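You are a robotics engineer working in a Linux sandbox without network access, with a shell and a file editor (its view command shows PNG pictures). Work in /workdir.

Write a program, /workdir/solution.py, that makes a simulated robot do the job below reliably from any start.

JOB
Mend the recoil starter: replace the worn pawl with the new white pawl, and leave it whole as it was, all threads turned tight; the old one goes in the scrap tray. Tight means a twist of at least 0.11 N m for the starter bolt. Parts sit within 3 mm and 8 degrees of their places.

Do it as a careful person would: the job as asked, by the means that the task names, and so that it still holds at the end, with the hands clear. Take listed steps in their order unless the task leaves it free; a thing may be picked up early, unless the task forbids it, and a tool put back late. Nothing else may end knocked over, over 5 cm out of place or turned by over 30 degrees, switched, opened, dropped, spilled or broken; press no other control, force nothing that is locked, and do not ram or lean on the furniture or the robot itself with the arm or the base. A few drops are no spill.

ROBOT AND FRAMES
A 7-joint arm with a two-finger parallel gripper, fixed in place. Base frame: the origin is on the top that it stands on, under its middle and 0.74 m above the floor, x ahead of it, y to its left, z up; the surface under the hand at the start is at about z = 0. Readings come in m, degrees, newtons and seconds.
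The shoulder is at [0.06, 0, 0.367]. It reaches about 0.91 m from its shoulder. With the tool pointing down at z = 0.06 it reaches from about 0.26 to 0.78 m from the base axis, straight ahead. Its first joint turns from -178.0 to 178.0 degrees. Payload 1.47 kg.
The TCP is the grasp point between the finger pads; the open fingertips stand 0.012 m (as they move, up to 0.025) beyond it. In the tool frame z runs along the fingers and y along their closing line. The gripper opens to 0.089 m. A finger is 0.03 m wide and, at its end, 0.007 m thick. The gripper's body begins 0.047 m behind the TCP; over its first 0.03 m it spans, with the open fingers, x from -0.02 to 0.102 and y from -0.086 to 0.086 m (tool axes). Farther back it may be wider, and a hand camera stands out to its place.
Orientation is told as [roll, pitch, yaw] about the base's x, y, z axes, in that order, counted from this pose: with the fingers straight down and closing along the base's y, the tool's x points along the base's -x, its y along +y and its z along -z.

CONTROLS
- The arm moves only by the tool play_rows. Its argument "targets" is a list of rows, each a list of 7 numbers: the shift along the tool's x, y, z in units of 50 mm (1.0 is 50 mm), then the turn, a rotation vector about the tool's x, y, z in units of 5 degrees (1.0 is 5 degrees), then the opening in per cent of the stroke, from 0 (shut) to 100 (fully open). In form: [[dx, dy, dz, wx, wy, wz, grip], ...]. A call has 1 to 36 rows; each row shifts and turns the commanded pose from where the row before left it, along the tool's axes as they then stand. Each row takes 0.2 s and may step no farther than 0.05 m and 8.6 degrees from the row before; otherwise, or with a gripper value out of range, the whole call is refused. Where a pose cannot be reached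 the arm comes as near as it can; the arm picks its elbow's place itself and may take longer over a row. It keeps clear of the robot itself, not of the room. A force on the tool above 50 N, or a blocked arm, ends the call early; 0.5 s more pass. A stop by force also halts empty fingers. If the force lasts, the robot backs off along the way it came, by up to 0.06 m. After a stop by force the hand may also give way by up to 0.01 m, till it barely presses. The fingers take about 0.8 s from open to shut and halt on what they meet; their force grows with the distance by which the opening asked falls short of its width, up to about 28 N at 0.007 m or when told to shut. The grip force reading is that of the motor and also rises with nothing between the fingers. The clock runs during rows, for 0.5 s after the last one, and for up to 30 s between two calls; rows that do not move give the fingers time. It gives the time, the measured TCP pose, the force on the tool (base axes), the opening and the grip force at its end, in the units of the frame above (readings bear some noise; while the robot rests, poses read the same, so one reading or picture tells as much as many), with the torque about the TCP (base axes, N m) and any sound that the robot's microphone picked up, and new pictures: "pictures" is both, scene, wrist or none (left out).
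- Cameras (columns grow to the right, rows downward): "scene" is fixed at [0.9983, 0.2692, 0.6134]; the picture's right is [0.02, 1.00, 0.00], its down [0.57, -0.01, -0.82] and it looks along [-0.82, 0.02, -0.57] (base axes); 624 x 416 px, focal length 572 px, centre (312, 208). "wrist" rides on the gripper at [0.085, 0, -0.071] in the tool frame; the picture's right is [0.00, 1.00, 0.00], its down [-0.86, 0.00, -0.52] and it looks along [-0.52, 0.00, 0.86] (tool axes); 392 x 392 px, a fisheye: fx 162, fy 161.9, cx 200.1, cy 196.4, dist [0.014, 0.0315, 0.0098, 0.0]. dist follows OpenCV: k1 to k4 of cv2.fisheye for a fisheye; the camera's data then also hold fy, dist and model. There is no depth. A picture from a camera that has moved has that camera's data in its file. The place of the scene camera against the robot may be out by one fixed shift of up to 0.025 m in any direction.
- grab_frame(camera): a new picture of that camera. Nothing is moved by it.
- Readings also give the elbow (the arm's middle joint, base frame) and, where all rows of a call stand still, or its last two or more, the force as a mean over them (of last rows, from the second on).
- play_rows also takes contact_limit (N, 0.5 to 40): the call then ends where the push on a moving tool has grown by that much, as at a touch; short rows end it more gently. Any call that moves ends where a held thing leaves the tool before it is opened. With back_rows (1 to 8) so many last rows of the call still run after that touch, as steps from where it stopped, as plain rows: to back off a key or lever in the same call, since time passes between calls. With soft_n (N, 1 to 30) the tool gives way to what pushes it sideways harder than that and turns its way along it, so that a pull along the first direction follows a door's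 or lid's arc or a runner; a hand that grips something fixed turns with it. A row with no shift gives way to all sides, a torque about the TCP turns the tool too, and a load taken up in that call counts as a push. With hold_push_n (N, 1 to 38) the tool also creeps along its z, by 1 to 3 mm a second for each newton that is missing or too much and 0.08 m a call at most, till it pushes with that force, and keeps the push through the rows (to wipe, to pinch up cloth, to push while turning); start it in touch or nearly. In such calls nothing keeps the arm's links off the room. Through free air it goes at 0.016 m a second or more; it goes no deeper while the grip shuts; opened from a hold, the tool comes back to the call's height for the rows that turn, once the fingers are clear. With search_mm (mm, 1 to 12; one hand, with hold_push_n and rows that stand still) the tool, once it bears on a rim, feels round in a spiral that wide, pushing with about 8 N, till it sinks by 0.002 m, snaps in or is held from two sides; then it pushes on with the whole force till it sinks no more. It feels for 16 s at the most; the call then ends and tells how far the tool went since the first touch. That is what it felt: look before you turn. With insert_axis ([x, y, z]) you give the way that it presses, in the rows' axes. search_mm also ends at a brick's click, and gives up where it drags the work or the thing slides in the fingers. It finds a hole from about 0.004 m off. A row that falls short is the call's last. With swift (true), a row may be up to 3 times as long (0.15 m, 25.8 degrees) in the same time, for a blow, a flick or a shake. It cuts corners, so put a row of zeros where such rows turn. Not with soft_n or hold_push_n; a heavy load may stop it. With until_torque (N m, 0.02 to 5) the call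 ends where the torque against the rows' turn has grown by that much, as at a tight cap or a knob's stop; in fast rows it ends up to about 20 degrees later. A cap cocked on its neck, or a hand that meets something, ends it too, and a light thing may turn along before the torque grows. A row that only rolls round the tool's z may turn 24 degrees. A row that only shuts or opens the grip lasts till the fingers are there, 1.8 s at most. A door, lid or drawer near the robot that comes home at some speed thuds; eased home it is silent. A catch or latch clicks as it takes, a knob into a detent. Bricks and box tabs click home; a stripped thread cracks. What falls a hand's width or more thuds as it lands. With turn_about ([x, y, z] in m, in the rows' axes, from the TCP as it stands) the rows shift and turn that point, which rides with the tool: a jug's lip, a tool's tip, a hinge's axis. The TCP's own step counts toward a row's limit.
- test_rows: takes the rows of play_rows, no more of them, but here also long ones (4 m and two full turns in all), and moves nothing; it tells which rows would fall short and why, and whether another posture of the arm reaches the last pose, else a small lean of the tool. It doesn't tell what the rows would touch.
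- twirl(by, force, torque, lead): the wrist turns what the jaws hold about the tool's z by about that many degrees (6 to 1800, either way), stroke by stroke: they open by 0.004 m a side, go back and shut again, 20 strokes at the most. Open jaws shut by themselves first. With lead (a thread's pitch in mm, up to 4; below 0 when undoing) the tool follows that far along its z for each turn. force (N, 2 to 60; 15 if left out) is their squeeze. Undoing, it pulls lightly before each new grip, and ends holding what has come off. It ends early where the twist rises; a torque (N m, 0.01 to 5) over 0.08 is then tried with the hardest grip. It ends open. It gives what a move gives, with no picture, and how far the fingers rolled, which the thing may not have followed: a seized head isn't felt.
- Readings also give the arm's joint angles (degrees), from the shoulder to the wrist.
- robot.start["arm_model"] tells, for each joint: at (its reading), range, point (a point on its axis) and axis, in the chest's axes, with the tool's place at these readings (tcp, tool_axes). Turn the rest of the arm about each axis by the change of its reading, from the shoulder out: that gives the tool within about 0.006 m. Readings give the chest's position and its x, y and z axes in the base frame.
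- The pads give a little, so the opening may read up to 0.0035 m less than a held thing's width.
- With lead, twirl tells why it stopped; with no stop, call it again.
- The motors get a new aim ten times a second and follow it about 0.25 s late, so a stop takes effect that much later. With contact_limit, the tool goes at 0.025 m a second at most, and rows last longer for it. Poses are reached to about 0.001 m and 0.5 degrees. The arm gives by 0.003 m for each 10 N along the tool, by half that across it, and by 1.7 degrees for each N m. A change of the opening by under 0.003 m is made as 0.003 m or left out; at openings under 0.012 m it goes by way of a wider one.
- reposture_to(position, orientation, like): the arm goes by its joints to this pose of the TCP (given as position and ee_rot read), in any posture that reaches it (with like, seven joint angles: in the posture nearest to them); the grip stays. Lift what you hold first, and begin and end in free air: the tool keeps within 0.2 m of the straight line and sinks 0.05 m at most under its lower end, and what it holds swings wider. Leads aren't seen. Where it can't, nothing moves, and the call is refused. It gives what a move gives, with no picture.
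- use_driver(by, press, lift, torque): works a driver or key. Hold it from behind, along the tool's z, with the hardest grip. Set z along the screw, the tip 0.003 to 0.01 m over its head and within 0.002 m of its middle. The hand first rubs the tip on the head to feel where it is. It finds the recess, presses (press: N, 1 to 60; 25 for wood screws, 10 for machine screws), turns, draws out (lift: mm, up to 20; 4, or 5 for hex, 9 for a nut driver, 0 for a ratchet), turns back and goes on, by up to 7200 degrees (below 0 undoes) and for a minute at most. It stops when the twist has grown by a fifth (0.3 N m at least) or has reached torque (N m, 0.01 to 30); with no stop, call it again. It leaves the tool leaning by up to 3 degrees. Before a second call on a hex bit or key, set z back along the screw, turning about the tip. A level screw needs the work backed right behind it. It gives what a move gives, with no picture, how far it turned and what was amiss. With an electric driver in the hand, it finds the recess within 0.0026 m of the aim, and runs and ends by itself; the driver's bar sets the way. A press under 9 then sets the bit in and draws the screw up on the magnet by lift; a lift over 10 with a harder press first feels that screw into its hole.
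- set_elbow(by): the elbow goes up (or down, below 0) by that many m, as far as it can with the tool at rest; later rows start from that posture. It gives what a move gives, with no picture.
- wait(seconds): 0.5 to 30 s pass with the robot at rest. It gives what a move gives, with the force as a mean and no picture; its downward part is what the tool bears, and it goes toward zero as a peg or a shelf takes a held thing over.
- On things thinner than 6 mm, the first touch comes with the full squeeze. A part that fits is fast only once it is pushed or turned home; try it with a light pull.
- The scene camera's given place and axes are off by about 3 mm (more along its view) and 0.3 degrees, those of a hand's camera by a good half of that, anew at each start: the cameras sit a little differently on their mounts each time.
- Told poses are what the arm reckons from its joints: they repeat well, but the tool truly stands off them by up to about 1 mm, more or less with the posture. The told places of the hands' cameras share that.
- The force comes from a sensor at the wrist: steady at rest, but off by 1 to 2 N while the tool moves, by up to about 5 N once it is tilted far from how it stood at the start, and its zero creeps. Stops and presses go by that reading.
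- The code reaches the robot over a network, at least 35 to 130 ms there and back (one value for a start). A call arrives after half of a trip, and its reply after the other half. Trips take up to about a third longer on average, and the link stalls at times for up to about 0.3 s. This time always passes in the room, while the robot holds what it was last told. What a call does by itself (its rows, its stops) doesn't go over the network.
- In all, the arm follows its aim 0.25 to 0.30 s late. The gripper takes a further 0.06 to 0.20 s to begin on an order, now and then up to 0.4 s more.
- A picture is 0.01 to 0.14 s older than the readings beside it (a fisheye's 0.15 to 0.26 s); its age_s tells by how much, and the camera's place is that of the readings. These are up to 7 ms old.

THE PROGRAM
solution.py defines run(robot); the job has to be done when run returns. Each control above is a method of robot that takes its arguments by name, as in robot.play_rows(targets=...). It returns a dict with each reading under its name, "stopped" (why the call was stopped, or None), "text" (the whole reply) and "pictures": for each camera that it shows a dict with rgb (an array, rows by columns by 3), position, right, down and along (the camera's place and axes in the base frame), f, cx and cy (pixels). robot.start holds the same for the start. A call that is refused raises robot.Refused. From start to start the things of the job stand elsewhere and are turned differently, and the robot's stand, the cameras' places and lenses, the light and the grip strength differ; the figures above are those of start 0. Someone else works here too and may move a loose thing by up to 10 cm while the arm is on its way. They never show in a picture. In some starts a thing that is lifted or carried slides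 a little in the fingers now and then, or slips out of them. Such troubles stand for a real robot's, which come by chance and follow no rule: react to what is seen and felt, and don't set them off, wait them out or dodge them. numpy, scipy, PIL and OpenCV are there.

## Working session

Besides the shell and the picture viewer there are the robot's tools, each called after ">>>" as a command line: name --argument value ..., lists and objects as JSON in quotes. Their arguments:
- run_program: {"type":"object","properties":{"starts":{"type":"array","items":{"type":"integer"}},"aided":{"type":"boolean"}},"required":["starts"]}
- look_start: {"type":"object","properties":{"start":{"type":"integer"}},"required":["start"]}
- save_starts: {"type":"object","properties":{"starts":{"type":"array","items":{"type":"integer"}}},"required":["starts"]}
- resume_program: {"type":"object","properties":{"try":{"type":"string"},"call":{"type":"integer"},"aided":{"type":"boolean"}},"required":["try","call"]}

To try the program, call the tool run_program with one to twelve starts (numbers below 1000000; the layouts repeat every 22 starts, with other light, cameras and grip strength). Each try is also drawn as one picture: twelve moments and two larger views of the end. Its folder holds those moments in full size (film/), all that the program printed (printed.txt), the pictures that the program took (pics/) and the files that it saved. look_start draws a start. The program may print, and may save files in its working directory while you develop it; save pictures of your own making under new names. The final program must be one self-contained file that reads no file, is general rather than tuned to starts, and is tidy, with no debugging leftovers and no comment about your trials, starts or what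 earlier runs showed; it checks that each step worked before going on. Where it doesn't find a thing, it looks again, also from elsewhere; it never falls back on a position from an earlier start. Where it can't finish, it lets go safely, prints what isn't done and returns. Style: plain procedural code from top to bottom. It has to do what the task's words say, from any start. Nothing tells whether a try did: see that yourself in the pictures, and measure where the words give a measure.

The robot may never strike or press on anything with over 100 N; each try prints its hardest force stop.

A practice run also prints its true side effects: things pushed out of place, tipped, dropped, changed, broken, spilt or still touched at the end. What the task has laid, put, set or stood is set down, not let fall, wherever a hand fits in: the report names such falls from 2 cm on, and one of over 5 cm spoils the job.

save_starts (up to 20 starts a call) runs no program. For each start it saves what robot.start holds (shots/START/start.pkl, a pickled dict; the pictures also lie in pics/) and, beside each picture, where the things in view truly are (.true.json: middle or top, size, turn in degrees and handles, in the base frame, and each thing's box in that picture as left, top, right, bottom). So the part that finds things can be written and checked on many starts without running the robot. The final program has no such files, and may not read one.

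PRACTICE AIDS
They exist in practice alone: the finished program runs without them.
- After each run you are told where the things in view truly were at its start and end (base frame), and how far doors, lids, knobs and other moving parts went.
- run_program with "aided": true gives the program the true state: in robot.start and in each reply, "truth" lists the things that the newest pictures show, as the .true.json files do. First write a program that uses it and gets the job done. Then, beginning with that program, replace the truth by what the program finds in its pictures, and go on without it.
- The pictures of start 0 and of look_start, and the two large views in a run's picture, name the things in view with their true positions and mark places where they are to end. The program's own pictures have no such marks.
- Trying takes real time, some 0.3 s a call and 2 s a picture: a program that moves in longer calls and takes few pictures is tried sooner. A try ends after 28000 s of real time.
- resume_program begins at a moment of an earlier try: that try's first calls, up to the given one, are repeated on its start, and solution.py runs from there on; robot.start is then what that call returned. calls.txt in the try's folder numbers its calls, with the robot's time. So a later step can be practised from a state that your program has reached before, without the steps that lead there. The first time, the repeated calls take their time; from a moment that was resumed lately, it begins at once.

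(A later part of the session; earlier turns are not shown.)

```bash
cd /workdir && cat src/p0_head.py src/p1_core.py
```

```text
"""Mend the recoil starter: swap its worn pawl for the new white one and close it up again.

A pose of the hand is (x, y, z, heading, lean), in metres and degrees.  The heading is the
way the hand camera sticks out; a positive lean points the fingers that way, camera up.
The closing line of the fingers is always level.  The pose of a thing is (x, y, z, heading,
roll); the roll tips it about its own y.  All state lives in the dict `job`.
"""
import cv2
import numpy as np
from scipy import ndimage
from scipy.optimize import least_squares
from scipy.spatial.transform import Rotation

UP = np.array([0.0, 0.0, 1.0])

# The robot.
SHOULDER = np.array([0.06, 0.0, 0.367])
UPPER_ARM, FOREARM = (0.293, 0.0525), (0.3425, 0.0775)   # length along the link, sideways offset
WRIST_BACK, WRIST_SIDE = 0.247, 0.076
STROKE = 0.089
FINGER_HALF = 0.015
GIVE = np.array([0.00015, 0.00015, 0.0003])              # m per N, tool axes
CAMERA = np.array([0.085, 0.0, -0.071])                  # the hand camera, tool frame
STAND = np.array([(0.135, 0.21, 0.1), (-0.135, 0.21, 0.1), (-0.135, -0.13, 0.1), (0.135, -0.13, 0.1)])
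STAND_POST = (-0.1, 0.165)
LOW_LEAN = 65.0                                          # the flattest that the hand comes down to the bench

# The starter: origin under its post, x toward the pull handle.
RIM_TOP, RIM_OUTER, RIM_INNER = 0.030, 0.084, 0.0723
LUG_ANGLES, LUG_CIRCLE, LUG_RADIUS, LUG_HOLE = (60, 180, 300), 0.092, 0.008, 0.003
HANDLE_OUT = 0.112
REEL_TOP, POST_TOP, PEG_OUT = 0.0314, 0.061, 0.029
PLATE_RADIUS, HUB_WIDTH, WASHER_WIDTH, WASHER_THICK = 0.038, 0.024, 0.033, 0.005
BOLT_SHANK, BOLT_HEAD, PITCH = 0.022, 0.012, 0.00125     # the bolt's origin is under its flange
BOLT_THICK, BOLT_FLATS, BOLT_FLANGE = 0.008, 0.014, 0.021
SWING, TWIST = 240.0, 0.16                               # one stroke of the wrist; N m to tighten to
PRESS = 15.0                                             # N on the bolt that keep the starter from turning with it
THREAD = 0.0078                                          # how far the bolt rises before it is free
# For the parts on the post: the height of their seat, their width in the fingers, the fingertips' height above the seat.
SEATS = {"bolt": 0.062, "washer": 0.057, "plate": 0.044}
GRIPS = {"bolt": (BOLT_FLATS, 0.005), "washer": (WASHER_WIDTH, 0.0), "plate": (HUB_WIDTH, 0.0048)}
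FACETS = {"washer": 30.0, "plate": 45.0}                 # headings this far apart give the same, firmest grip

# A pawl: origin in the middle of its body, y toward the tip, x toward the bent side, the peg along -z.
PAWL_LENGTH, PAWL_WIDTH, PAWL_THICK = 0.036, 0.012, 0.012
PAWL_CORNERS = [(0.005, 0.005), (0.001, 0.018), (-0.006, 0.014)]
PEG_END, PEG_RADIUS = np.array([0.0, -0.012, -0.0155]), 0.0035

BLOCK_TOP, BLOCK_HOLE, HOLE_DEPTH = 0.016, np.array([0.0, -0.012, 0.016]), 0.011

# Mixes of red, green and blue in which each thing stands out bright; of several, the darkest counts.
TINTS = {"starter": (1, -1, 0), "tray": (-1, 1, 0), "block": (0.2, 1, -0.4), "pawl": (-0.3, 0.3, 1),
         "washer": (-1, 0, 1), "plate": (-0.3, 1.3, -1), "worn pawl": (0.3, 1, -1.5),
         "bolt": ((-0.7, 0.3, 1), (1.3, 0, -0.7), (1.6, -1, 0))}
# The least contrast and the least share of fitting outline for a thing to count as seen.
SURE = {"starter": (0.4, 0.5), "tray": (0.22, 0.4), "block": (0.15, 0.55), "pawl": (0.3, 0.62),
        "washer": (0.3, 0.5), "plate": (0.2, 0.5), "worn pawl": (0.15, 0.5), "bolt": (0.17, 0.56)}
# Which parts of a thing's pose can be seen, and the turn after which it looks alike.
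FREE = {name: (0, 1) if name in ("washer", "plate") else (0, 1, 3) for name in SURE}
ALIKE = {"starter": 120, "tray": 180, "block": 360, "washer": 0.01, "plate": 0.01}
LYING = {"pawl": 0.006, "worn pawl": 0.006, "bolt": 0.01}   # height of the origin of a thing that lies on the bench
BOLT_LIES = 71.0                                         # the roll of a bolt that lies on its flange and its tip
SURVEY_HEIGHT, MAP_CELL = 0.31, 0.004
OVER_ALL = 0.105                                         # below this height the hand comes down slowly
LEAFLET_LEAN = 30.0


class Trouble(Exception):
    """A step did not work out."""


# ---------------------------------------------------------------- geometry

def wrap(angle, period=360.0):
    return (angle + period / 2) % period - period / 2


def turn(axis, angle):
    return Rotation.from_euler(axis, angle, degrees=True).as_matrix()


def toward(heading):
    a = np.radians(heading)
    return np.stack([np.cos(a), np.sin(a), 0 * a], -1)


def unit(v):
    return v / (np.linalg.norm(v, axis=-1, keepdims=True) + 1e-12)


def at_height(place, z):
    return np.array([place[0], place[1], z])


def bearing(place):
    """Direction of a place as seen from the arm's first joint."""
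    place = np.asarray(place)
    return np.degrees(np.arctan2(place[..., 1] - SHOULDER[1], place[..., 0] - SHOULDER[0]))


def hand_axes(heading, lean):
    angles = np.stack(np.broadcast_arrays(heading, -np.asarray(lean), 180.0), -1)
    return turn("ZYX", angles)


def tip_reach(width):
    """How far the fingertips stand beyond the TCP at an opening."""
    return float(np.interp(width, [0, 0.008, 0.018, 0.031, 0.045, 0.067, 0.089],
                           [0.0245, 0.025, 0.0253, 0.0249, 0.0237, 0.0197, 0.0122]))


def pose_for(place, point, heading, lean=0.0):
    """The pose that brings `point` (tool frame) to `place`."""
    return np.r_[np.asarray(place) - hand_axes(heading, lean) @ point, heading, lean]


def raised(pose, dz):
    return pose + [0, 0, dz, 0, 0]


# ---------------------------------------------------------------- reach and clearance

def postures(job, poses):
    """Best arm posture for each pose: joint angles, cost (inf if out of reach), wrist, elbow."""
    def angle(a, b, about):
        return np.degrees(np.arctan2(np.sum(np.cross(a, b) * about, -1), np.sum(a * b, -1)))

    poses = np.atleast_2d(poses)
    axes = hand_axes(poses[:, 3], poses[:, 4])
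    q7 = np.tile(np.arange(-165.0, 166.0, 7.5), 2)
    branch = np.repeat([1.0, -1.0], len(q7) // 2)[:, None]
    z = axes[:, None, :, 2]
    x6 = np.einsum("nij,kj->nki", axes, toward(-q7))
    wrist = poses[:, None, :3] - WRIST_BACK * z - WRIST_SIDE * x6
    a6 = np.cross(x6, z)
    span = np.linalg.norm(wrist - SHOULDER, axis=-1, keepdims=True)
    out = (wrist - SHOULDER) / span
    upper, fore = np.hypot(*UPPER_ARM), np.hypot(*FOREARM)
    with np.errstate(invalid="ignore", divide="ignore"):
        along = (span ** 2 + upper ** 2 - fore ** 2) / (2 * span)
        aside = np.sqrt(upper ** 2 - along ** 2)
        slope3 = np.arctan2(aside, along) + np.arctan2(UPPER_ARM[1], UPPER_ARM[0])
        slope5 = np.arctan2(-aside, span - along) - np.arctan2(FOREARM[1], FOREARM[0])
        share = np.sum(a6 * out, -1, keepdims=True)
        rest = unit(a6 - share * out)
        c = -share / np.tan(slope5) / np.sqrt(1 - share ** 2)
        side = c * rest + branch * np.sqrt(1 - c ** 2) * np.cross(out, rest)
        a3 = np.cos(slope3) * out + np.sin(slope3) * side
        a5 = np.cos(slope5) * out + np.sin(slope5) * side
        a4 = np.cross(side, out)
        a2 = unit(np.cross(UP, a3))
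        a2 *= np.sign(np.sum(a2 * a4, -1, keepdims=True))
        q = np.stack([np.degrees(np.arctan2(-a2[..., 0], a2[..., 1])), angle(UP, a3, a2), angle(a2, a4, a3),
                      np.degrees(slope3 - slope5)[..., 0], angle(a4, a6, a5), angle(a5, z, a6),
                      np.broadcast_to(q7, span.shape[:2])], -1)
        elbow = SHOULDER + along * out + aside * side
        low, high = job["limits"].T
        margin = np.minimum(q - low, high - q)
        margin[..., 3] = np.minimum(margin[..., 3] + 6, q[..., 3] - 30)
        margin[..., 5] = np.minimum(margin[..., 5], q[..., 5] + 5)
        cost = (np.sum((np.maximum(25 - margin, 0) / 20) ** 2, -1) + 3 * a4[..., 2] ** 2
                + 0.3 * (q[..., 6] / 150) ** 2 + 0.5 * (q[..., 4] / 90) ** 2)
        good = (margin.min(-1) > 6) & (side[..., 2] > 0.4) & (abs(a4[..., 2]) < 0.6) & (q[..., 1] > -42)
    good &= (abs(wrap(poses[:, 3] - bearing(poses))) < 156)[:, None]
    cost = np.where(good, cost, np.inf)
    best = np.arange(len(poses)), np.argmin(cost, 1)
    return q[best], cost[best], wrist[best], elbow[best]


# ---------------------------------------------------------------- moving

def note(job, reply):
    job["reply"] = reply
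    job["place"] = np.array(reply["position"], float)
    job["axes"] = turn("xyz", reply["ee_rot"]) @ np.diag([-1.0, 1.0, -1.0])
    job["force"] = reply["contact_force"] - job["no force"]
    job["width"] = reply["width"]
    return reply


def pose_now(job):
    """The pose that the arm was last told to hold."""
    axes = job["aim_axes"]
    heading = np.degrees(np.arctan2(axes[0, 1], -axes[1, 1]))
    return np.r_[job["aim"], heading, np.degrees(np.arctan2(axes[2, 0], -axes[2, 2]))]


def holding(job):
    """Whether the fingers still stand as wide as the thing that they took."""
    return bool(job["held"]) and job["width"] > job["held width"] - 0.004


def play(job, poses, **options):
    """One row for each pose.  Returns why the arm stopped early, or None."""
    level_hand(job)
    for first in range(0, len(poses), 36):
        part = np.array(poses[first:first + 36])
        places = np.vstack([job["aim"], part[:, :3]])
        axes = np.concatenate([job["aim_axes"][None], hand_axes(part[:, 3], part[:, 4])])
        back = axes[:-1].transpose(0, 2, 1)
        shifts = np.einsum("nij,nj->ni", back, np.diff(places, axis=0))
        turns = Rotation.from_matrix(back @ axes[1:]).as_rotvec(degrees=True)
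        rows = np.c_[shifts / 0.05, turns / 5, np.full(len(part), 100 * job["opening"] / STROKE)]
        stopped = note(job, job["robot"].play_rows(targets=np.round(rows, 6).tolist(), **options))["stopped"]
        track_aim(job, places, axes, stopped)
        if job["held"] and not holding(job):
            raise Trouble(f"the {job['held'][0]} slipped from the fingers")
        if stopped:
            return stopped
        if np.linalg.norm(job["aim"] - places[-1]) > 0.01 or abs(job["axes"] - axes[-1]).max() > 0.06:
            raise Trouble("a place is out of reach")
    return None


def level_hand(job):
    """Take out the sideways tilt that an arm at the end of its reach may be left with."""
    axes = hand_axes(*pose_now(job)[3:])
    tilt = Rotation.from_matrix(job["aim_axes"].T @ axes).as_rotvec(degrees=True)
    if np.linalg.norm(tilt) > 2:
        count = int(np.linalg.norm(tilt) / 8) + 1
        row = [0, 0, 0, *(tilt / count / 5).tolist(), 100 * job["opening"] / STROKE]
        note(job, job["robot"].play_rows(targets=[row] * count))
        job["aim_axes"] = axes


def track_aim(job, places, axes, stopped):
    """Follow the commanded pose: readings scatter around it, so they only nudge the estimate."""
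    seen = job["place"] - job["axes"] @ (GIVE * (job["force"] @ job["axes"]))
    aim, aim_axes = places[-1], axes[-1]
    if stopped:
        share = np.linspace(0, 1, 100)[:, None, None]
        way = (places[:-1] + share * np.diff(places, axis=0)).reshape(-1, 3)
        aim = way[np.argmin(np.linalg.norm(way - seen, axis=1))]
    moved = np.ptp(places, axis=0).max() > 0.001
    job["aim"] = aim + (seen - aim) * np.where(abs(seen - aim) > 0.0018, 1.0, 0.15 * moved)
    off = Rotation.from_matrix(aim_axes.T @ job["axes"]).as_rotvec(degrees=True)
    turned = abs(axes - axes[0]).max() > 0.05
    off *= np.where(abs(off) > 1.2, 1.0, 0.15 * turned)
    job["aim_axes"] = aim_axes @ Rotation.from_rotvec(off, degrees=True).as_matrix()


def leg(start, end, step, swing):
    """Poses from start to end; long legs curve around the robot, and the wrist stays in range."""
    end = np.array(end, float)
    a, b = bearing(start), bearing(end)
    end[3] = start[3] + wrap(end[3] - start[3])
    if abs(end[3] - start[3] - (b - a)) > 20:
        end[3] = start[3] + (b - a) + wrap(end[3] - b) - wrap(start[3] - a)
    near, far = (np.hypot(*(p[:2] - SHOULDER[:2])) for p in (start, end))
    length = np.linalg.norm([far - near, np.radians(b - a) * max(near, far), end[2] - start[2]])
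    count = int(np.ceil(max(length / step, np.hypot(*(end - start)[3:]) / swing, 1)))
    share = np.arange(1, count + 1) / count
    poses = start + share[:, None] * (end - start)
    if length > 0.06:
        poses[:, :2] = SHOULDER[:2] + (near + share * (far - near))[:, None] * toward(a + share * (b - a))[:, :2]
    return list(poses)


def go(job, *stations, step=0.03, swing=8.0, rest=0, **options):
    poses = [pose_now(job)]
    for station in stations:
        poses += leg(poses[-1], station, step, swing)
    return play(job, poses[1:] + poses[-1:] * rest, **options)


def feel_down(job, depth, limit=3.0, step=0.002):
    """Sink by up to `depth`.  True if something was met."""
    return bool(go(job, raised(pose_now(job), -depth), step=step, contact_limit=limit))


def set_opening(job, width):
    job["opening"] = min(width, STROKE)
    note(job, job["robot"].play_rows(targets=[[0, 0, 0, 0, 0, 0, 100 * job["opening"] / STROKE]]))


def spin(job, angle, sink=0.0, pace=20.0, push=0.0, **options):
    """Roll the upright hand clockwise, sinking a little and pushing lightly.  Returns why it stopped early, or None."""
    count, grip = int(np.ceil(abs(angle) / pace)), 100 * job["opening"] / STROKE
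    rows = [[0, 0, sink / count / 0.05, 0, 0, angle / count / 5, grip]] * count
    if push:
        down, up = ([[0, 0, sign * push * GIVE[2] / 3 / 0.05, 0, 0, 0, grip]] * 3 for sign in (1, -1))
        rows = down + rows + up
    stopped = note(job, job["robot"].play_rows(targets=rows, **options))["stopped"]
    job["aim"] = job["place"] if stopped else job["aim"] - sink * UP
    if stopped:
        turned = Rotation.from_matrix(job["aim_axes"].T @ job["axes"]).as_rotvec(degrees=True)[2]
        angle = angle / 2 + wrap(turned - angle / 2)
    job["aim_axes"] = job["aim_axes"] @ turn("z", angle)
    return stopped


def bear_down(job, push):
    """Shift the aim slowly till the hand pushes down with about that force."""
    for _ in range(3):
        missing = push - job["force"][2]
        if abs(missing) > 2.5:
            go(job, raised(pose_now(job), -GIVE[2] * missing), step=0.0004 if missing > 0 else 0.001, rest=3)


def raise_elbow(job):
    """The arm lets its elbow wander; bring it back up, the tool at rest."""
    _, cost, _, elbow = postures(job, pose_now(job))
    missing = elbow[0, 2] - job["reply"]["elbow"][2]
    if np.isfinite(cost[0]) and missing > 0.025:
        note(job, job["robot"].set_elbow(by=float(missing)))


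def begin(robot):
    job = {"robot": robot, "opening": STROKE, "mount": np.zeros(6), "things": {}, "held": None,
           "no force": np.zeros(3), "tried": [], "side": 0, "bolt stands": False, "flats": 0.0, "turned": {},
           "last seen": {}, "view turn": 0, "strictness": 0.8,
           "seated": {"bolt", "washer", "plate", "worn pawl", "good pawl"},
           "limits": np.array(robot.start["arm_model"]["range"]),
           "fixed": np.vstack([edge_points(STAND, 0.02)] + [disc(0.03, z, at=STAND_POST)[::4] for z in (0.2, 0.3, 0.4)])}
    note(job, robot.start)
    job["aim"], job["aim_axes"] = job["place"], job["axes"]
    return job
```

```bash
cd /workdir && cat src/p3_plan.py
```

```text
# ---------------------------------------------------------------- keeping clear

def edge_points(corners, spacing):
    """Points along the top outline of a convex piece."""
    hull = cv2.convexHull(np.float32(corners[:, :2]))[:, 0]
    hull = np.vstack([hull, hull[:1]])
    run = np.r_[0, np.cumsum(np.linalg.norm(np.diff(hull, axis=0), axis=1))]
    at = np.linspace(0, run[-1], int(run[-1] / spacing) + 4)
    return np.c_[np.interp(at, run, hull[:, 0]), np.interp(at, run, hull[:, 1]), np.full(len(at), corners[:, 2].max())]


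def seat(job, name):
    """The pose of a part in its place on the starter.  The worn pawl's side is 0 or 180 degrees from the handle."""
    starter = job["things"]["starter"]
    if name in SEATS:
        return raised(starter, SEATS[name])
    reel = starter + [0, 0, 0, job["side"] + 180 * (name == "good pawl"), 0]
    return np.r_[placed(reel, [PEG_OUT, -PEG_END[1], REEL_TOP + PAWL_THICK / 2]), reel[3:]]


def obstacles(job, without=()):
    """Points on all that the hand must not touch."""
    extras = {"starter": [box(0.013, 0.042, 0.03) + [HANDLE_OUT, 0, 0], disc(0.06, 0.026), disc(0.04, REEL_TOP),
                          disc(0.0105, SEATS["plate"]), disc(0.007, POST_TOP)],
              "block": [box(0.013, 0.016, BLOCK_TOP)], "plate": [disc(HUB_WIDTH / 2, 0.013)]}
    points, things = [job["fixed"]], dict(job["things"])
    things.update({name: seat(job, name) for name in job["seated"] if "starter" in things})
    for name, pose in things.items():
        if name not in without:
            points += [edge_points(placed(pose, piece), 0.006) for piece in shape_of(name)[0] + extras.get(name, [])]
    return np.vstack(points)


def clearance(job, poses, width, without=()):
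    """For each pose, how far the hand and its load are from anything else."""
    tip, half = tip_reach(width), width / 2
    boxes = [((-FINGER_HALF, 0, tip - 0.02), (FINGER_HALF, half + 0.008, tip)),
             ((-FINGER_HALF, 0, tip - 0.05), (FINGER_HALF, half + 0.018, tip - 0.016)),
             ((-0.02, 0, -0.05), (0.02, half + 0.042, tip - 0.04)),
             ((-0.025, 0, -0.1), (0.03, 0.086, -0.047)),
             ((0, 0, -0.15), (0.105, 0.035, -0.047)),
             ((-0.045, 0, -0.3), (0.05, 0.06, -0.09))]
    if job["held"]:
        load = np.vstack(shape_of(job["held"][0])[0]) @ job["held"][2].T + job["held"][1]
        load[:, 1] = abs(load[:, 1])
        boxes.append((load.min(0) * [1, 0, 1], load.max(0)))
    low, high = np.array(boxes).transpose(1, 0, 2)
    points, gaps = obstacles(job, without), []
    for pose in np.atleast_2d(poses):
        axes = hand_axes(*pose[3:])
        own = (points - pose[:3]) @ axes
        own[:, 1] = abs(own[:, 1])
        own = own[(abs(own[:, 0]) < 0.16) & (own[:, 1] < 0.14), None]
        outside = np.maximum(low - own, own - high)
        gap = np.linalg.norm(np.maximum(outside, 0), axis=-1) + np.minimum(outside.max(-1), 0)
        gap[:, 3:6] -= 0.008
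        bench = pose[2] + np.minimum(low[3:6] * axes[2], high[3:6] * axes[2]).sum(1).min()
        gaps.append(min(gap.min(initial=0.05), bench - 0.006))
    return np.array(gaps)


def easiest(job, plans, width, without=(), extra=0.0):
    """Index of the plan (one pose or several) that is best in reach and clearest."""
    plans = np.array(plans).reshape(len(plans), -1, 5)
    _, cost, wrists, _ = postures(job, plans.reshape(-1, 5))
    cost, wrists = cost.reshape(plans.shape[:2]).sum(1) + extra, wrists.reshape(len(plans), -1, 1, 3)
    best, least = None, np.inf
    for index in np.argsort(cost):
        if cost[index] >= least:
            break
        gap = min(clearance(job, plans[index], np.broadcast_to(width, len(plans))[index], without).min(),
                  np.linalg.norm(wrists[index] - job["fixed"], axis=-1).min() - 0.08)
        total = cost[index] + 6 * max(1 - gap / 0.012, 0) ** 2 + 8000 * max(0.0015 - gap, 0)
        if total < least:
            best, least = index, total
    if best is None:
        raise Trouble("a place is out of reach")
    return best


def cross(job, pose):
    """Up, across at the lowest clear height, and down to the pose.  The hand goes across upright if it can."""
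    start, ways = pose_now(job), []
    for z in np.arange(np.clip(max(start[2], pose[2]), 0.04, 0.16), 0.37, 0.01):
        way = [np.r_[end[:2], max(z, end[2]), end[3], lean]
               for end, lean in ((start, start[4]), (start, 0), (pose, 0), (pose, pose[4]))]
        upright = np.isfinite(postures(job, way[1:3])[1]) & (abs(wrap(pose[3] - start[3])) > 15)
        way = [station for station, kept in zip(way, (True, *upright, True)) if kept]
        path = [step for a, b in zip(way, way[1:]) for step in leg(a, b, 0.02, 8)]
        ways.append((clearance(job, path, job["width"]).min(), way))
        if ways[-1][0] > 0.01:
            break
    way = [start] + max(ways, key=lambda way: way[0])[1]
    way.append(np.r_[pose[:2], np.clip(OVER_ALL, pose[2], way[-1][2]), pose[3:]])
    corners = [b for a, b in zip(way, way[1:]) if abs(b - a).max() > 0.001 for _ in range(2)]
    stopped = go(job, *corners, way[-1], rest=1)
    if not stopped and way[-1][2] > pose[2]:
        stopped = go(job, pose, step=0.005, contact_limit=8)
    if stopped:
        raise Trouble("the arm was stopped on its way: " + stopped)
    raise_elbow(job)
    job["no force"] = job["no force"] + job["force"]
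    if np.linalg.norm(job["place"] - pose[:3]) > 0.004:
        raise Trouble("a place is out of reach")


def unwind(job, pose):
    """Joints one and three may wind up against each other.  Undo that near a pose, where the upper arm is nearly upright."""
    way, facing = bearing(pose), np.clip(wrap(pose[3] - bearing(pose)), -90, 90)
    poses = np.array([np.r_[at_height(SHOULDER + out * toward(way + aside), 0.18), way + aside + facing, 0]
                      for aside in (0, -20, 20, -40, 40) for out in np.arange(0.3, 0.5, 0.01)])
    angles = np.nan_to_num(postures(job, poses)[0])
    best = easiest(job, poses, STROKE, extra=abs(angles[:, 1] - 4) / 4 + abs(angles[:, 2]) / 30 + abs(wrap(bearing(poses) - way)) / 40
                   + 200 * (0.05 - clearance(job, poses, STROKE)))
    try:
        cross(job, poses[best])
    except Trouble:
        if job["place"][2] < 0.13:
            raise
    note(job, job["robot"].reposture_to(position=poses[best, :3].tolist(), like=angles[best].tolist(),
                                        orientation=[0, 0, float(wrap(poses[best, 3] - 180))]))
    job["aim"], job["aim_axes"] = job["place"], job["axes"]


def travel(job, pose):
    """Go to a pose; with empty fingers and some way to go, unwind the arm first if it needs that."""
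    far = np.linalg.norm(pose[:2] - job["aim"][:2]) > 0.03 or abs(pose[4]) > 30
    if far and abs(job["reply"]["joint angles"][2]) > 90 and "leaflet" in job and not job["held"]:
        unwind(job, pose)
    cross(job, pose)


def free_places(job, radius, spacing):
    """Places on the bare bench with that much room around them."""
    room = ndimage.distance_transform_edt(job["bare"]) * MAP_CELL
    stride = round(spacing / MAP_CELL)
    places = job["grid"][::stride, ::stride][room[::stride, ::stride] > radius]
    gaps = np.linalg.norm(places[:, None, :2] - obstacles(job)[:, :2], axis=-1).min(1)
    return places[gaps > radius]


def edge_risk(job, places):
    """How much less a place is liked because a part dropped there might go over the edge of the bench."""
    return 50 * np.maximum(0.13 - on_grid(job["grid"], job["inland"], places), 0)


def stances(place, leans=(0,)):
    """Headings all round, with leans, for working at a place."""
    return [(bearing(place) + heading, lean) for lean in leans for heading in range(-150, 151, 15)]


# ---------------------------------------------------------------- looking

def viewpoint(job, place, heading=None, height=0.17):
    """The pose of the hand that holds the camera straight above a place."""
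    heading = pose_now(job)[3] - bearing(job["aim"]) + bearing(place) if heading is None else heading
    poses = np.array([pose_for(at_height(place, height + more), CAMERA, *stance)
                      for more in (0, 0.04, 0.1) for stance in stances(place, (0, -15, -30, 15))])
    extra = abs(wrap(poses[:, 3] - heading)) / 120 + abs(poses[:, 4]) / 25 + 20 * poses[:, 2]
    return poses[easiest(job, poses, job["width"], extra=extra)]


def look_down_on(job, place, heading=None, height=0.17):
    travel(job, viewpoint(job, place, heading, height))
    return hand_picture(job)


def in_reach(job, place):
    """Whether a place is on the bench and the hand camera can get above it."""
    try:
        return on_grid(job["grid"], job["bench"], place)[0] and clearance(job, viewpoint(job, place), job["width"])[0] > 0.005
    except Trouble:
        return False


def other_part(job, name, pose):
    """Whether a small part that might be taken for this one is known to be there."""
    others = [seat(job, other) for other in job["seated"] if "pawl" in other and other != name]
    others += [place for other, place in job["things"].items() if other in LYING and other != name]
    return name in LYING and any(np.linalg.norm(pose[:2] - other[:2]) < 0.014 for other in others)


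def on_bench(job, name, found):
    """The marks that lie on the bench and not within another thing."""
    def possible(pose):
        around = pose[:3] + disc(abs(shape_of(name)[0][0][:, :2]).max() + 0.03, 0)
        taken = any(cv2.pointPolygonTest(cv2.convexHull(np.float32(placed(place, shape_of(other)[0][0])[:, :2])),
                                         tuple(pose[:2]), True) > -0.002
                    for other, place in job["things"].items() if other in ("starter", "tray", "block") and other != name)
        bench = on_grid(job["grid"], job["bench"], np.vstack([pose[:3], around]))
        return bench[0] and bench.mean() > 0.3 and not taken and not other_part(job, name, pose)
    return [mark for mark in found if possible(mark[1])]


def recognise(job, name, pictures, middle, half):
    """The pose of a thing on the bench near `middle`, or None."""
    found = on_bench(job, name, marks(pictures, name, middle, half, LYING.get(name, 0)))
    pose, share = best_fit(pictures, name, [mark for mark in found[:4] if mark[0] > SURE[name][0]])
    return pose if share > SURE[name][1] else None


def look_for(job, name, lead, heading):
    """Look down on the place of a lead, then on the thing itself if it lies off to one side.  Gives its pose or None."""
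    pose = None
    for _ in range(3):
        picture = look_down_on(job, lead, heading, {"starter": 0.21, "tray": 0.24}.get(name, 0.17))
        pose = recognise(job, name, [picture], lead, 0.14)
        if pose is None:
            break
        job["things"][name] = pose
        if np.linalg.norm(pose[:2] - lead[:2]) < 0.02:
            break
        lead = pose
    return pose


def find(job, name, heading=None, look=look_for):
    """Look at a thing from above: where it last was, else wherever something like it shows."""
    leads = [job["things"][name]] if name in job["things"] else []
    for aside in (0, 60, -60, None):
        for index, lead in enumerate(leads):
            if all(np.linalg.norm(lead[:2] - other[:2]) > 0.04 for other in leads[:index]) and in_reach(job, lead):
                pose = look(job, name, lead, heading)
                if pose is not None:
                    return pose
        if aside is None:
            raise Trouble(f"the {name} is not to be seen")
        views = job["survey"]
        if leads or aside:
            views = [high_pictures(job, facing)[0] for facing in aside + wound(job) * np.array([45, -45])]
            heading = bearing(job["middle"]) - 1.5 * aside
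        found = [on_bench(job, name, marks(pictures, name, job["middle"], 0.55, LYING.get(name, 0)))[:2]
                 for pictures in (views, [scene_picture(job)])]
        leads = [pose for _, pose in sorted(found[0] + found[1], key=lambda mark: -mark[0])]


def hover(job, name, pose_by):
    """Go to a pose that hangs on where a thing is, and look again from there.  Gives the thing's pose."""
    for doubt in (0.95, 0.8, 0.65, 0.5):
        old = job["things"][name]
        travel(job, pose_by())
        picture = hand_picture(job)
        guess = np.r_[old[:3], starter_turn([picture], old), 0] if name == "starter" else old
        pose, share = fit_shape([picture], name, guess, FREE[name] + (2,) * (name == "starter"))
        seen = share > doubt * SURE[name][1]
        pose = pose if seen else find(job, name)
        pose[3] = old[3] + wrap(pose[3] - old[3], 180 if name == "block" and job["bolt stands"] else ALIKE[name])
        job["things"][name] = pose
        if seen and np.linalg.norm(pose[:2] - old[:2]) < 0.004:
            return pose
    raise Trouble(f"the {name} is not where it seems to be")


def look_around(job, name, spot, heading=None):
    """The pose of a part near a spot, at any height and however tipped, from three views; or None."""
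    for _ in range(3):
        job["view turn"] += 40
        places = [spot[:3] + 0.045 * toward(job["view turn"] + angle) for angle in (0, 120, 240)]
        pictures = [look_down_on(job, place, heading, 0.2) for place in places if in_reach(job, place)]
        pose, share = spot_fallen(job, name, pictures, spot) if len(pictures) > 1 else (None, 0)
        if share < 0.62 * SURE[name][1]:
            break
        if np.linalg.norm(pose[:2] - spot[:2]) < 0.045 and share > job["strictness"] * SURE[name][1]:
            job["things"][name], job["strictness"] = pose, 0.8
            return pose
        spot = pose
    return None


def locate(job, name):
    """Find a part that got away: near where it was, on the starter, in the tray, farther around, or anywhere."""
    things = job["things"]
    last = job["last seen"][name] = things.pop(name, job["last seen"].get(name, things["starter"]))
    for spot in [last, things["starter"], things["tray"], *(last[:3] + 0.16 * toward(np.arange(0.0, 360.0, 60)))]:
        if look_around(job, name, spot) is not None:
            return things[name]
    try:
        return find(job, name, look=look_around)
    except Trouble:
        job["strictness"] -= 0.06
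        raise


def spot_fallen(job, name, pictures, middle):
    """The likeliest pose of a fallen part near `middle`, and its share."""
    found = [mark for z in np.arange(0, 0.07, 0.015) for mark in marks(pictures, name, middle, 0.13, z + LYING.get(name, 0))
             if on_grid(job["grid"], job["bench"], mark[1])[0] and not other_part(job, name, mark[1])]
    found.sort(key=lambda mark: -mark[0])
    found = [mark for index, mark in enumerate(found)
             if sum(np.linalg.norm(mark[1][:2] - other[1][:2]) < 0.015 for other in found[:index]) < 2]
    fits = [best_fit(pictures, name, [mark], fallen=True) for mark in found[:14]]
    fits = [(pose, share) for pose, share in fits if pose[2] > LYING.get(name, 0) - 0.004
            and not other_part(job, name, pose) and (name != "bolt" or 0 <= pose[4] < 125)]
    return max(fits, key=lambda fit: fit[1], default=(None, 0.0))


def high_pictures(job, facing, shifts=((0, 0),)):
    """Hand pictures from high above the work."""
    middle = job["middle"]
    place = SHOULDER + toward(bearing(middle)) * np.clip(np.linalg.norm(middle[:2] - SHOULDER[:2]), 0.35, 0.55)
    pictures = []
    for shift in shifts:
        travel(job, np.r_[place[:2] + shift, SURVEY_HEIGHT, bearing(middle) + facing, 0])
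        pictures.append(hand_picture(job))
    return pictures


def wound(job):
    """To which side the wrist is wound: 1 or -1."""
    return 1 if wrap(pose_now(job)[3] - bearing(job["aim"])) > 0 else -1


def first_look(job):
    """The rough middle of the work: between the starter and the tray."""
    go(job, np.r_[job["aim"][:2], max(job["aim"][2], SURVEY_HEIGHT), pose_now(job)[3], 0], rest=2)
    raise_elbow(job)
    for facing in (90, 0, -90, None):
        pictures = [scene_picture(job), hand_picture(job)]
        best = [max([mark for picture in pictures for mark in marks([picture], name, SHOULDER, 0.75)],
                    key=lambda mark: mark[0], default=(0, None)) for name in ("starter", "tray")]
        if best[0][0] > SURE["starter"][0]:
            near = best[1][0] > SURE["tray"][0] and np.linalg.norm(best[1][1][:2] - best[0][1][:2]) < 0.55
            return (best[0][1] + best[int(near)][1])[:3] / 2
        if facing is not None:
            travel(job, np.r_[job["aim"], bearing(job["aim"]) + facing, 0])
    raise Trouble("the starter is not to be seen")


def learn_mount(job):
    """Learn how the hand camera truly sits, from four views of the starter that have to agree."""
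    for _ in range(3):
        starter, views = job["things"]["starter"], []
        place = SHOULDER + toward(bearing(starter)) * max(np.linalg.norm(starter[:2] - SHOULDER[:2]), 0.24)
        side = wound(job)
        for facing, z in ((120, 0.15), (40, 0.1), (-40, 0.15), (-120, 0.1)):
            travel(job, np.r_[place[:2], z, bearing(starter) + side * facing, 0])
            views.append(hand_picture(job))
        starter = best_fit(views[-2:], "starter", marks(views[-2:], "starter", starter, 0.14)[:1])[0]
        if starter is None:
            break
        job["things"]["starter"] = starter
        starter, share = fit_shape(views, "starter", np.r_[starter, np.zeros(6)], (0, 1, 3, *range(5, 11)))
        if share > 0.7:
            job["things"]["starter"], job["mount"] = starter[:5], starter[5:]
            return
    raise Trouble("the views of the starter do not agree")


def survey(job):
    """Find the things, the free bench and the leaflet."""
    job["middle"] = first_look(job)
    pictures, high, side = [], np.zeros((0, 3)), wound(job)
    for facing in (45, -45, -120, 120, 0):
        pictures += high_pictures(job, side * facing, ((0, 0), (0.05, 0), (0, 0.05)))
        high = np.vstack([high, high_points(pictures[-3:])])
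        starter, share = best_fit(pictures[-1:], "starter", marks(pictures[-3:], "starter", job["middle"], 0.4)[:1])
        face, back = leaflet_face(high, starter) if share > 0.3 else ([], None)
        if facing != 45 and len(face) > 40:
            break
    if len(face) < 12:
        raise Trouble("the starter and its leaflet are not to be seen")
    job["grid"] = level_grid(at_height(job["middle"], 0), 0.65, MAP_CELL)
    job["bare"] = bare_bench(pictures, job["grid"], starter)
    board, job["leaflet"] = leaning_board(face, back, job["grid"], job["bare"])
    job["fixed"] = np.vstack([job["fixed"], board])
    top = cv2.fillConvexPoly(np.uint8(job["bare"]), cv2.convexHull(np.int32(np.argwhere(job["bare"].T))), 1) > 0
    in_front = job["grid"] @ job["leaflet"][:3] + job["leaflet"][3] < 0
    stand = np.all((job["grid"] > STAND.min(0))[..., :2] & (job["grid"] < STAND.max(0))[..., :2], -1)
    job["bench"] = ((top | ~mosaic(pictures, job["grid"])[1]) & in_front | ndimage.binary_fill_holes(job["bare"])) & ~stand
    job["inland"] = ndimage.distance_transform_edt(top) * MAP_CELL
    job["things"]["starter"] = starter
    learn_mount(job)
    job["survey"] = [remounted(picture, job["mount"]) for picture in pictures]
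    for name in ("tray", "block"):
        pose = recognise(job, name, job["survey"], job["middle"], 0.55)
        job["things"][name] = find(job, name) if pose is None else pose
```

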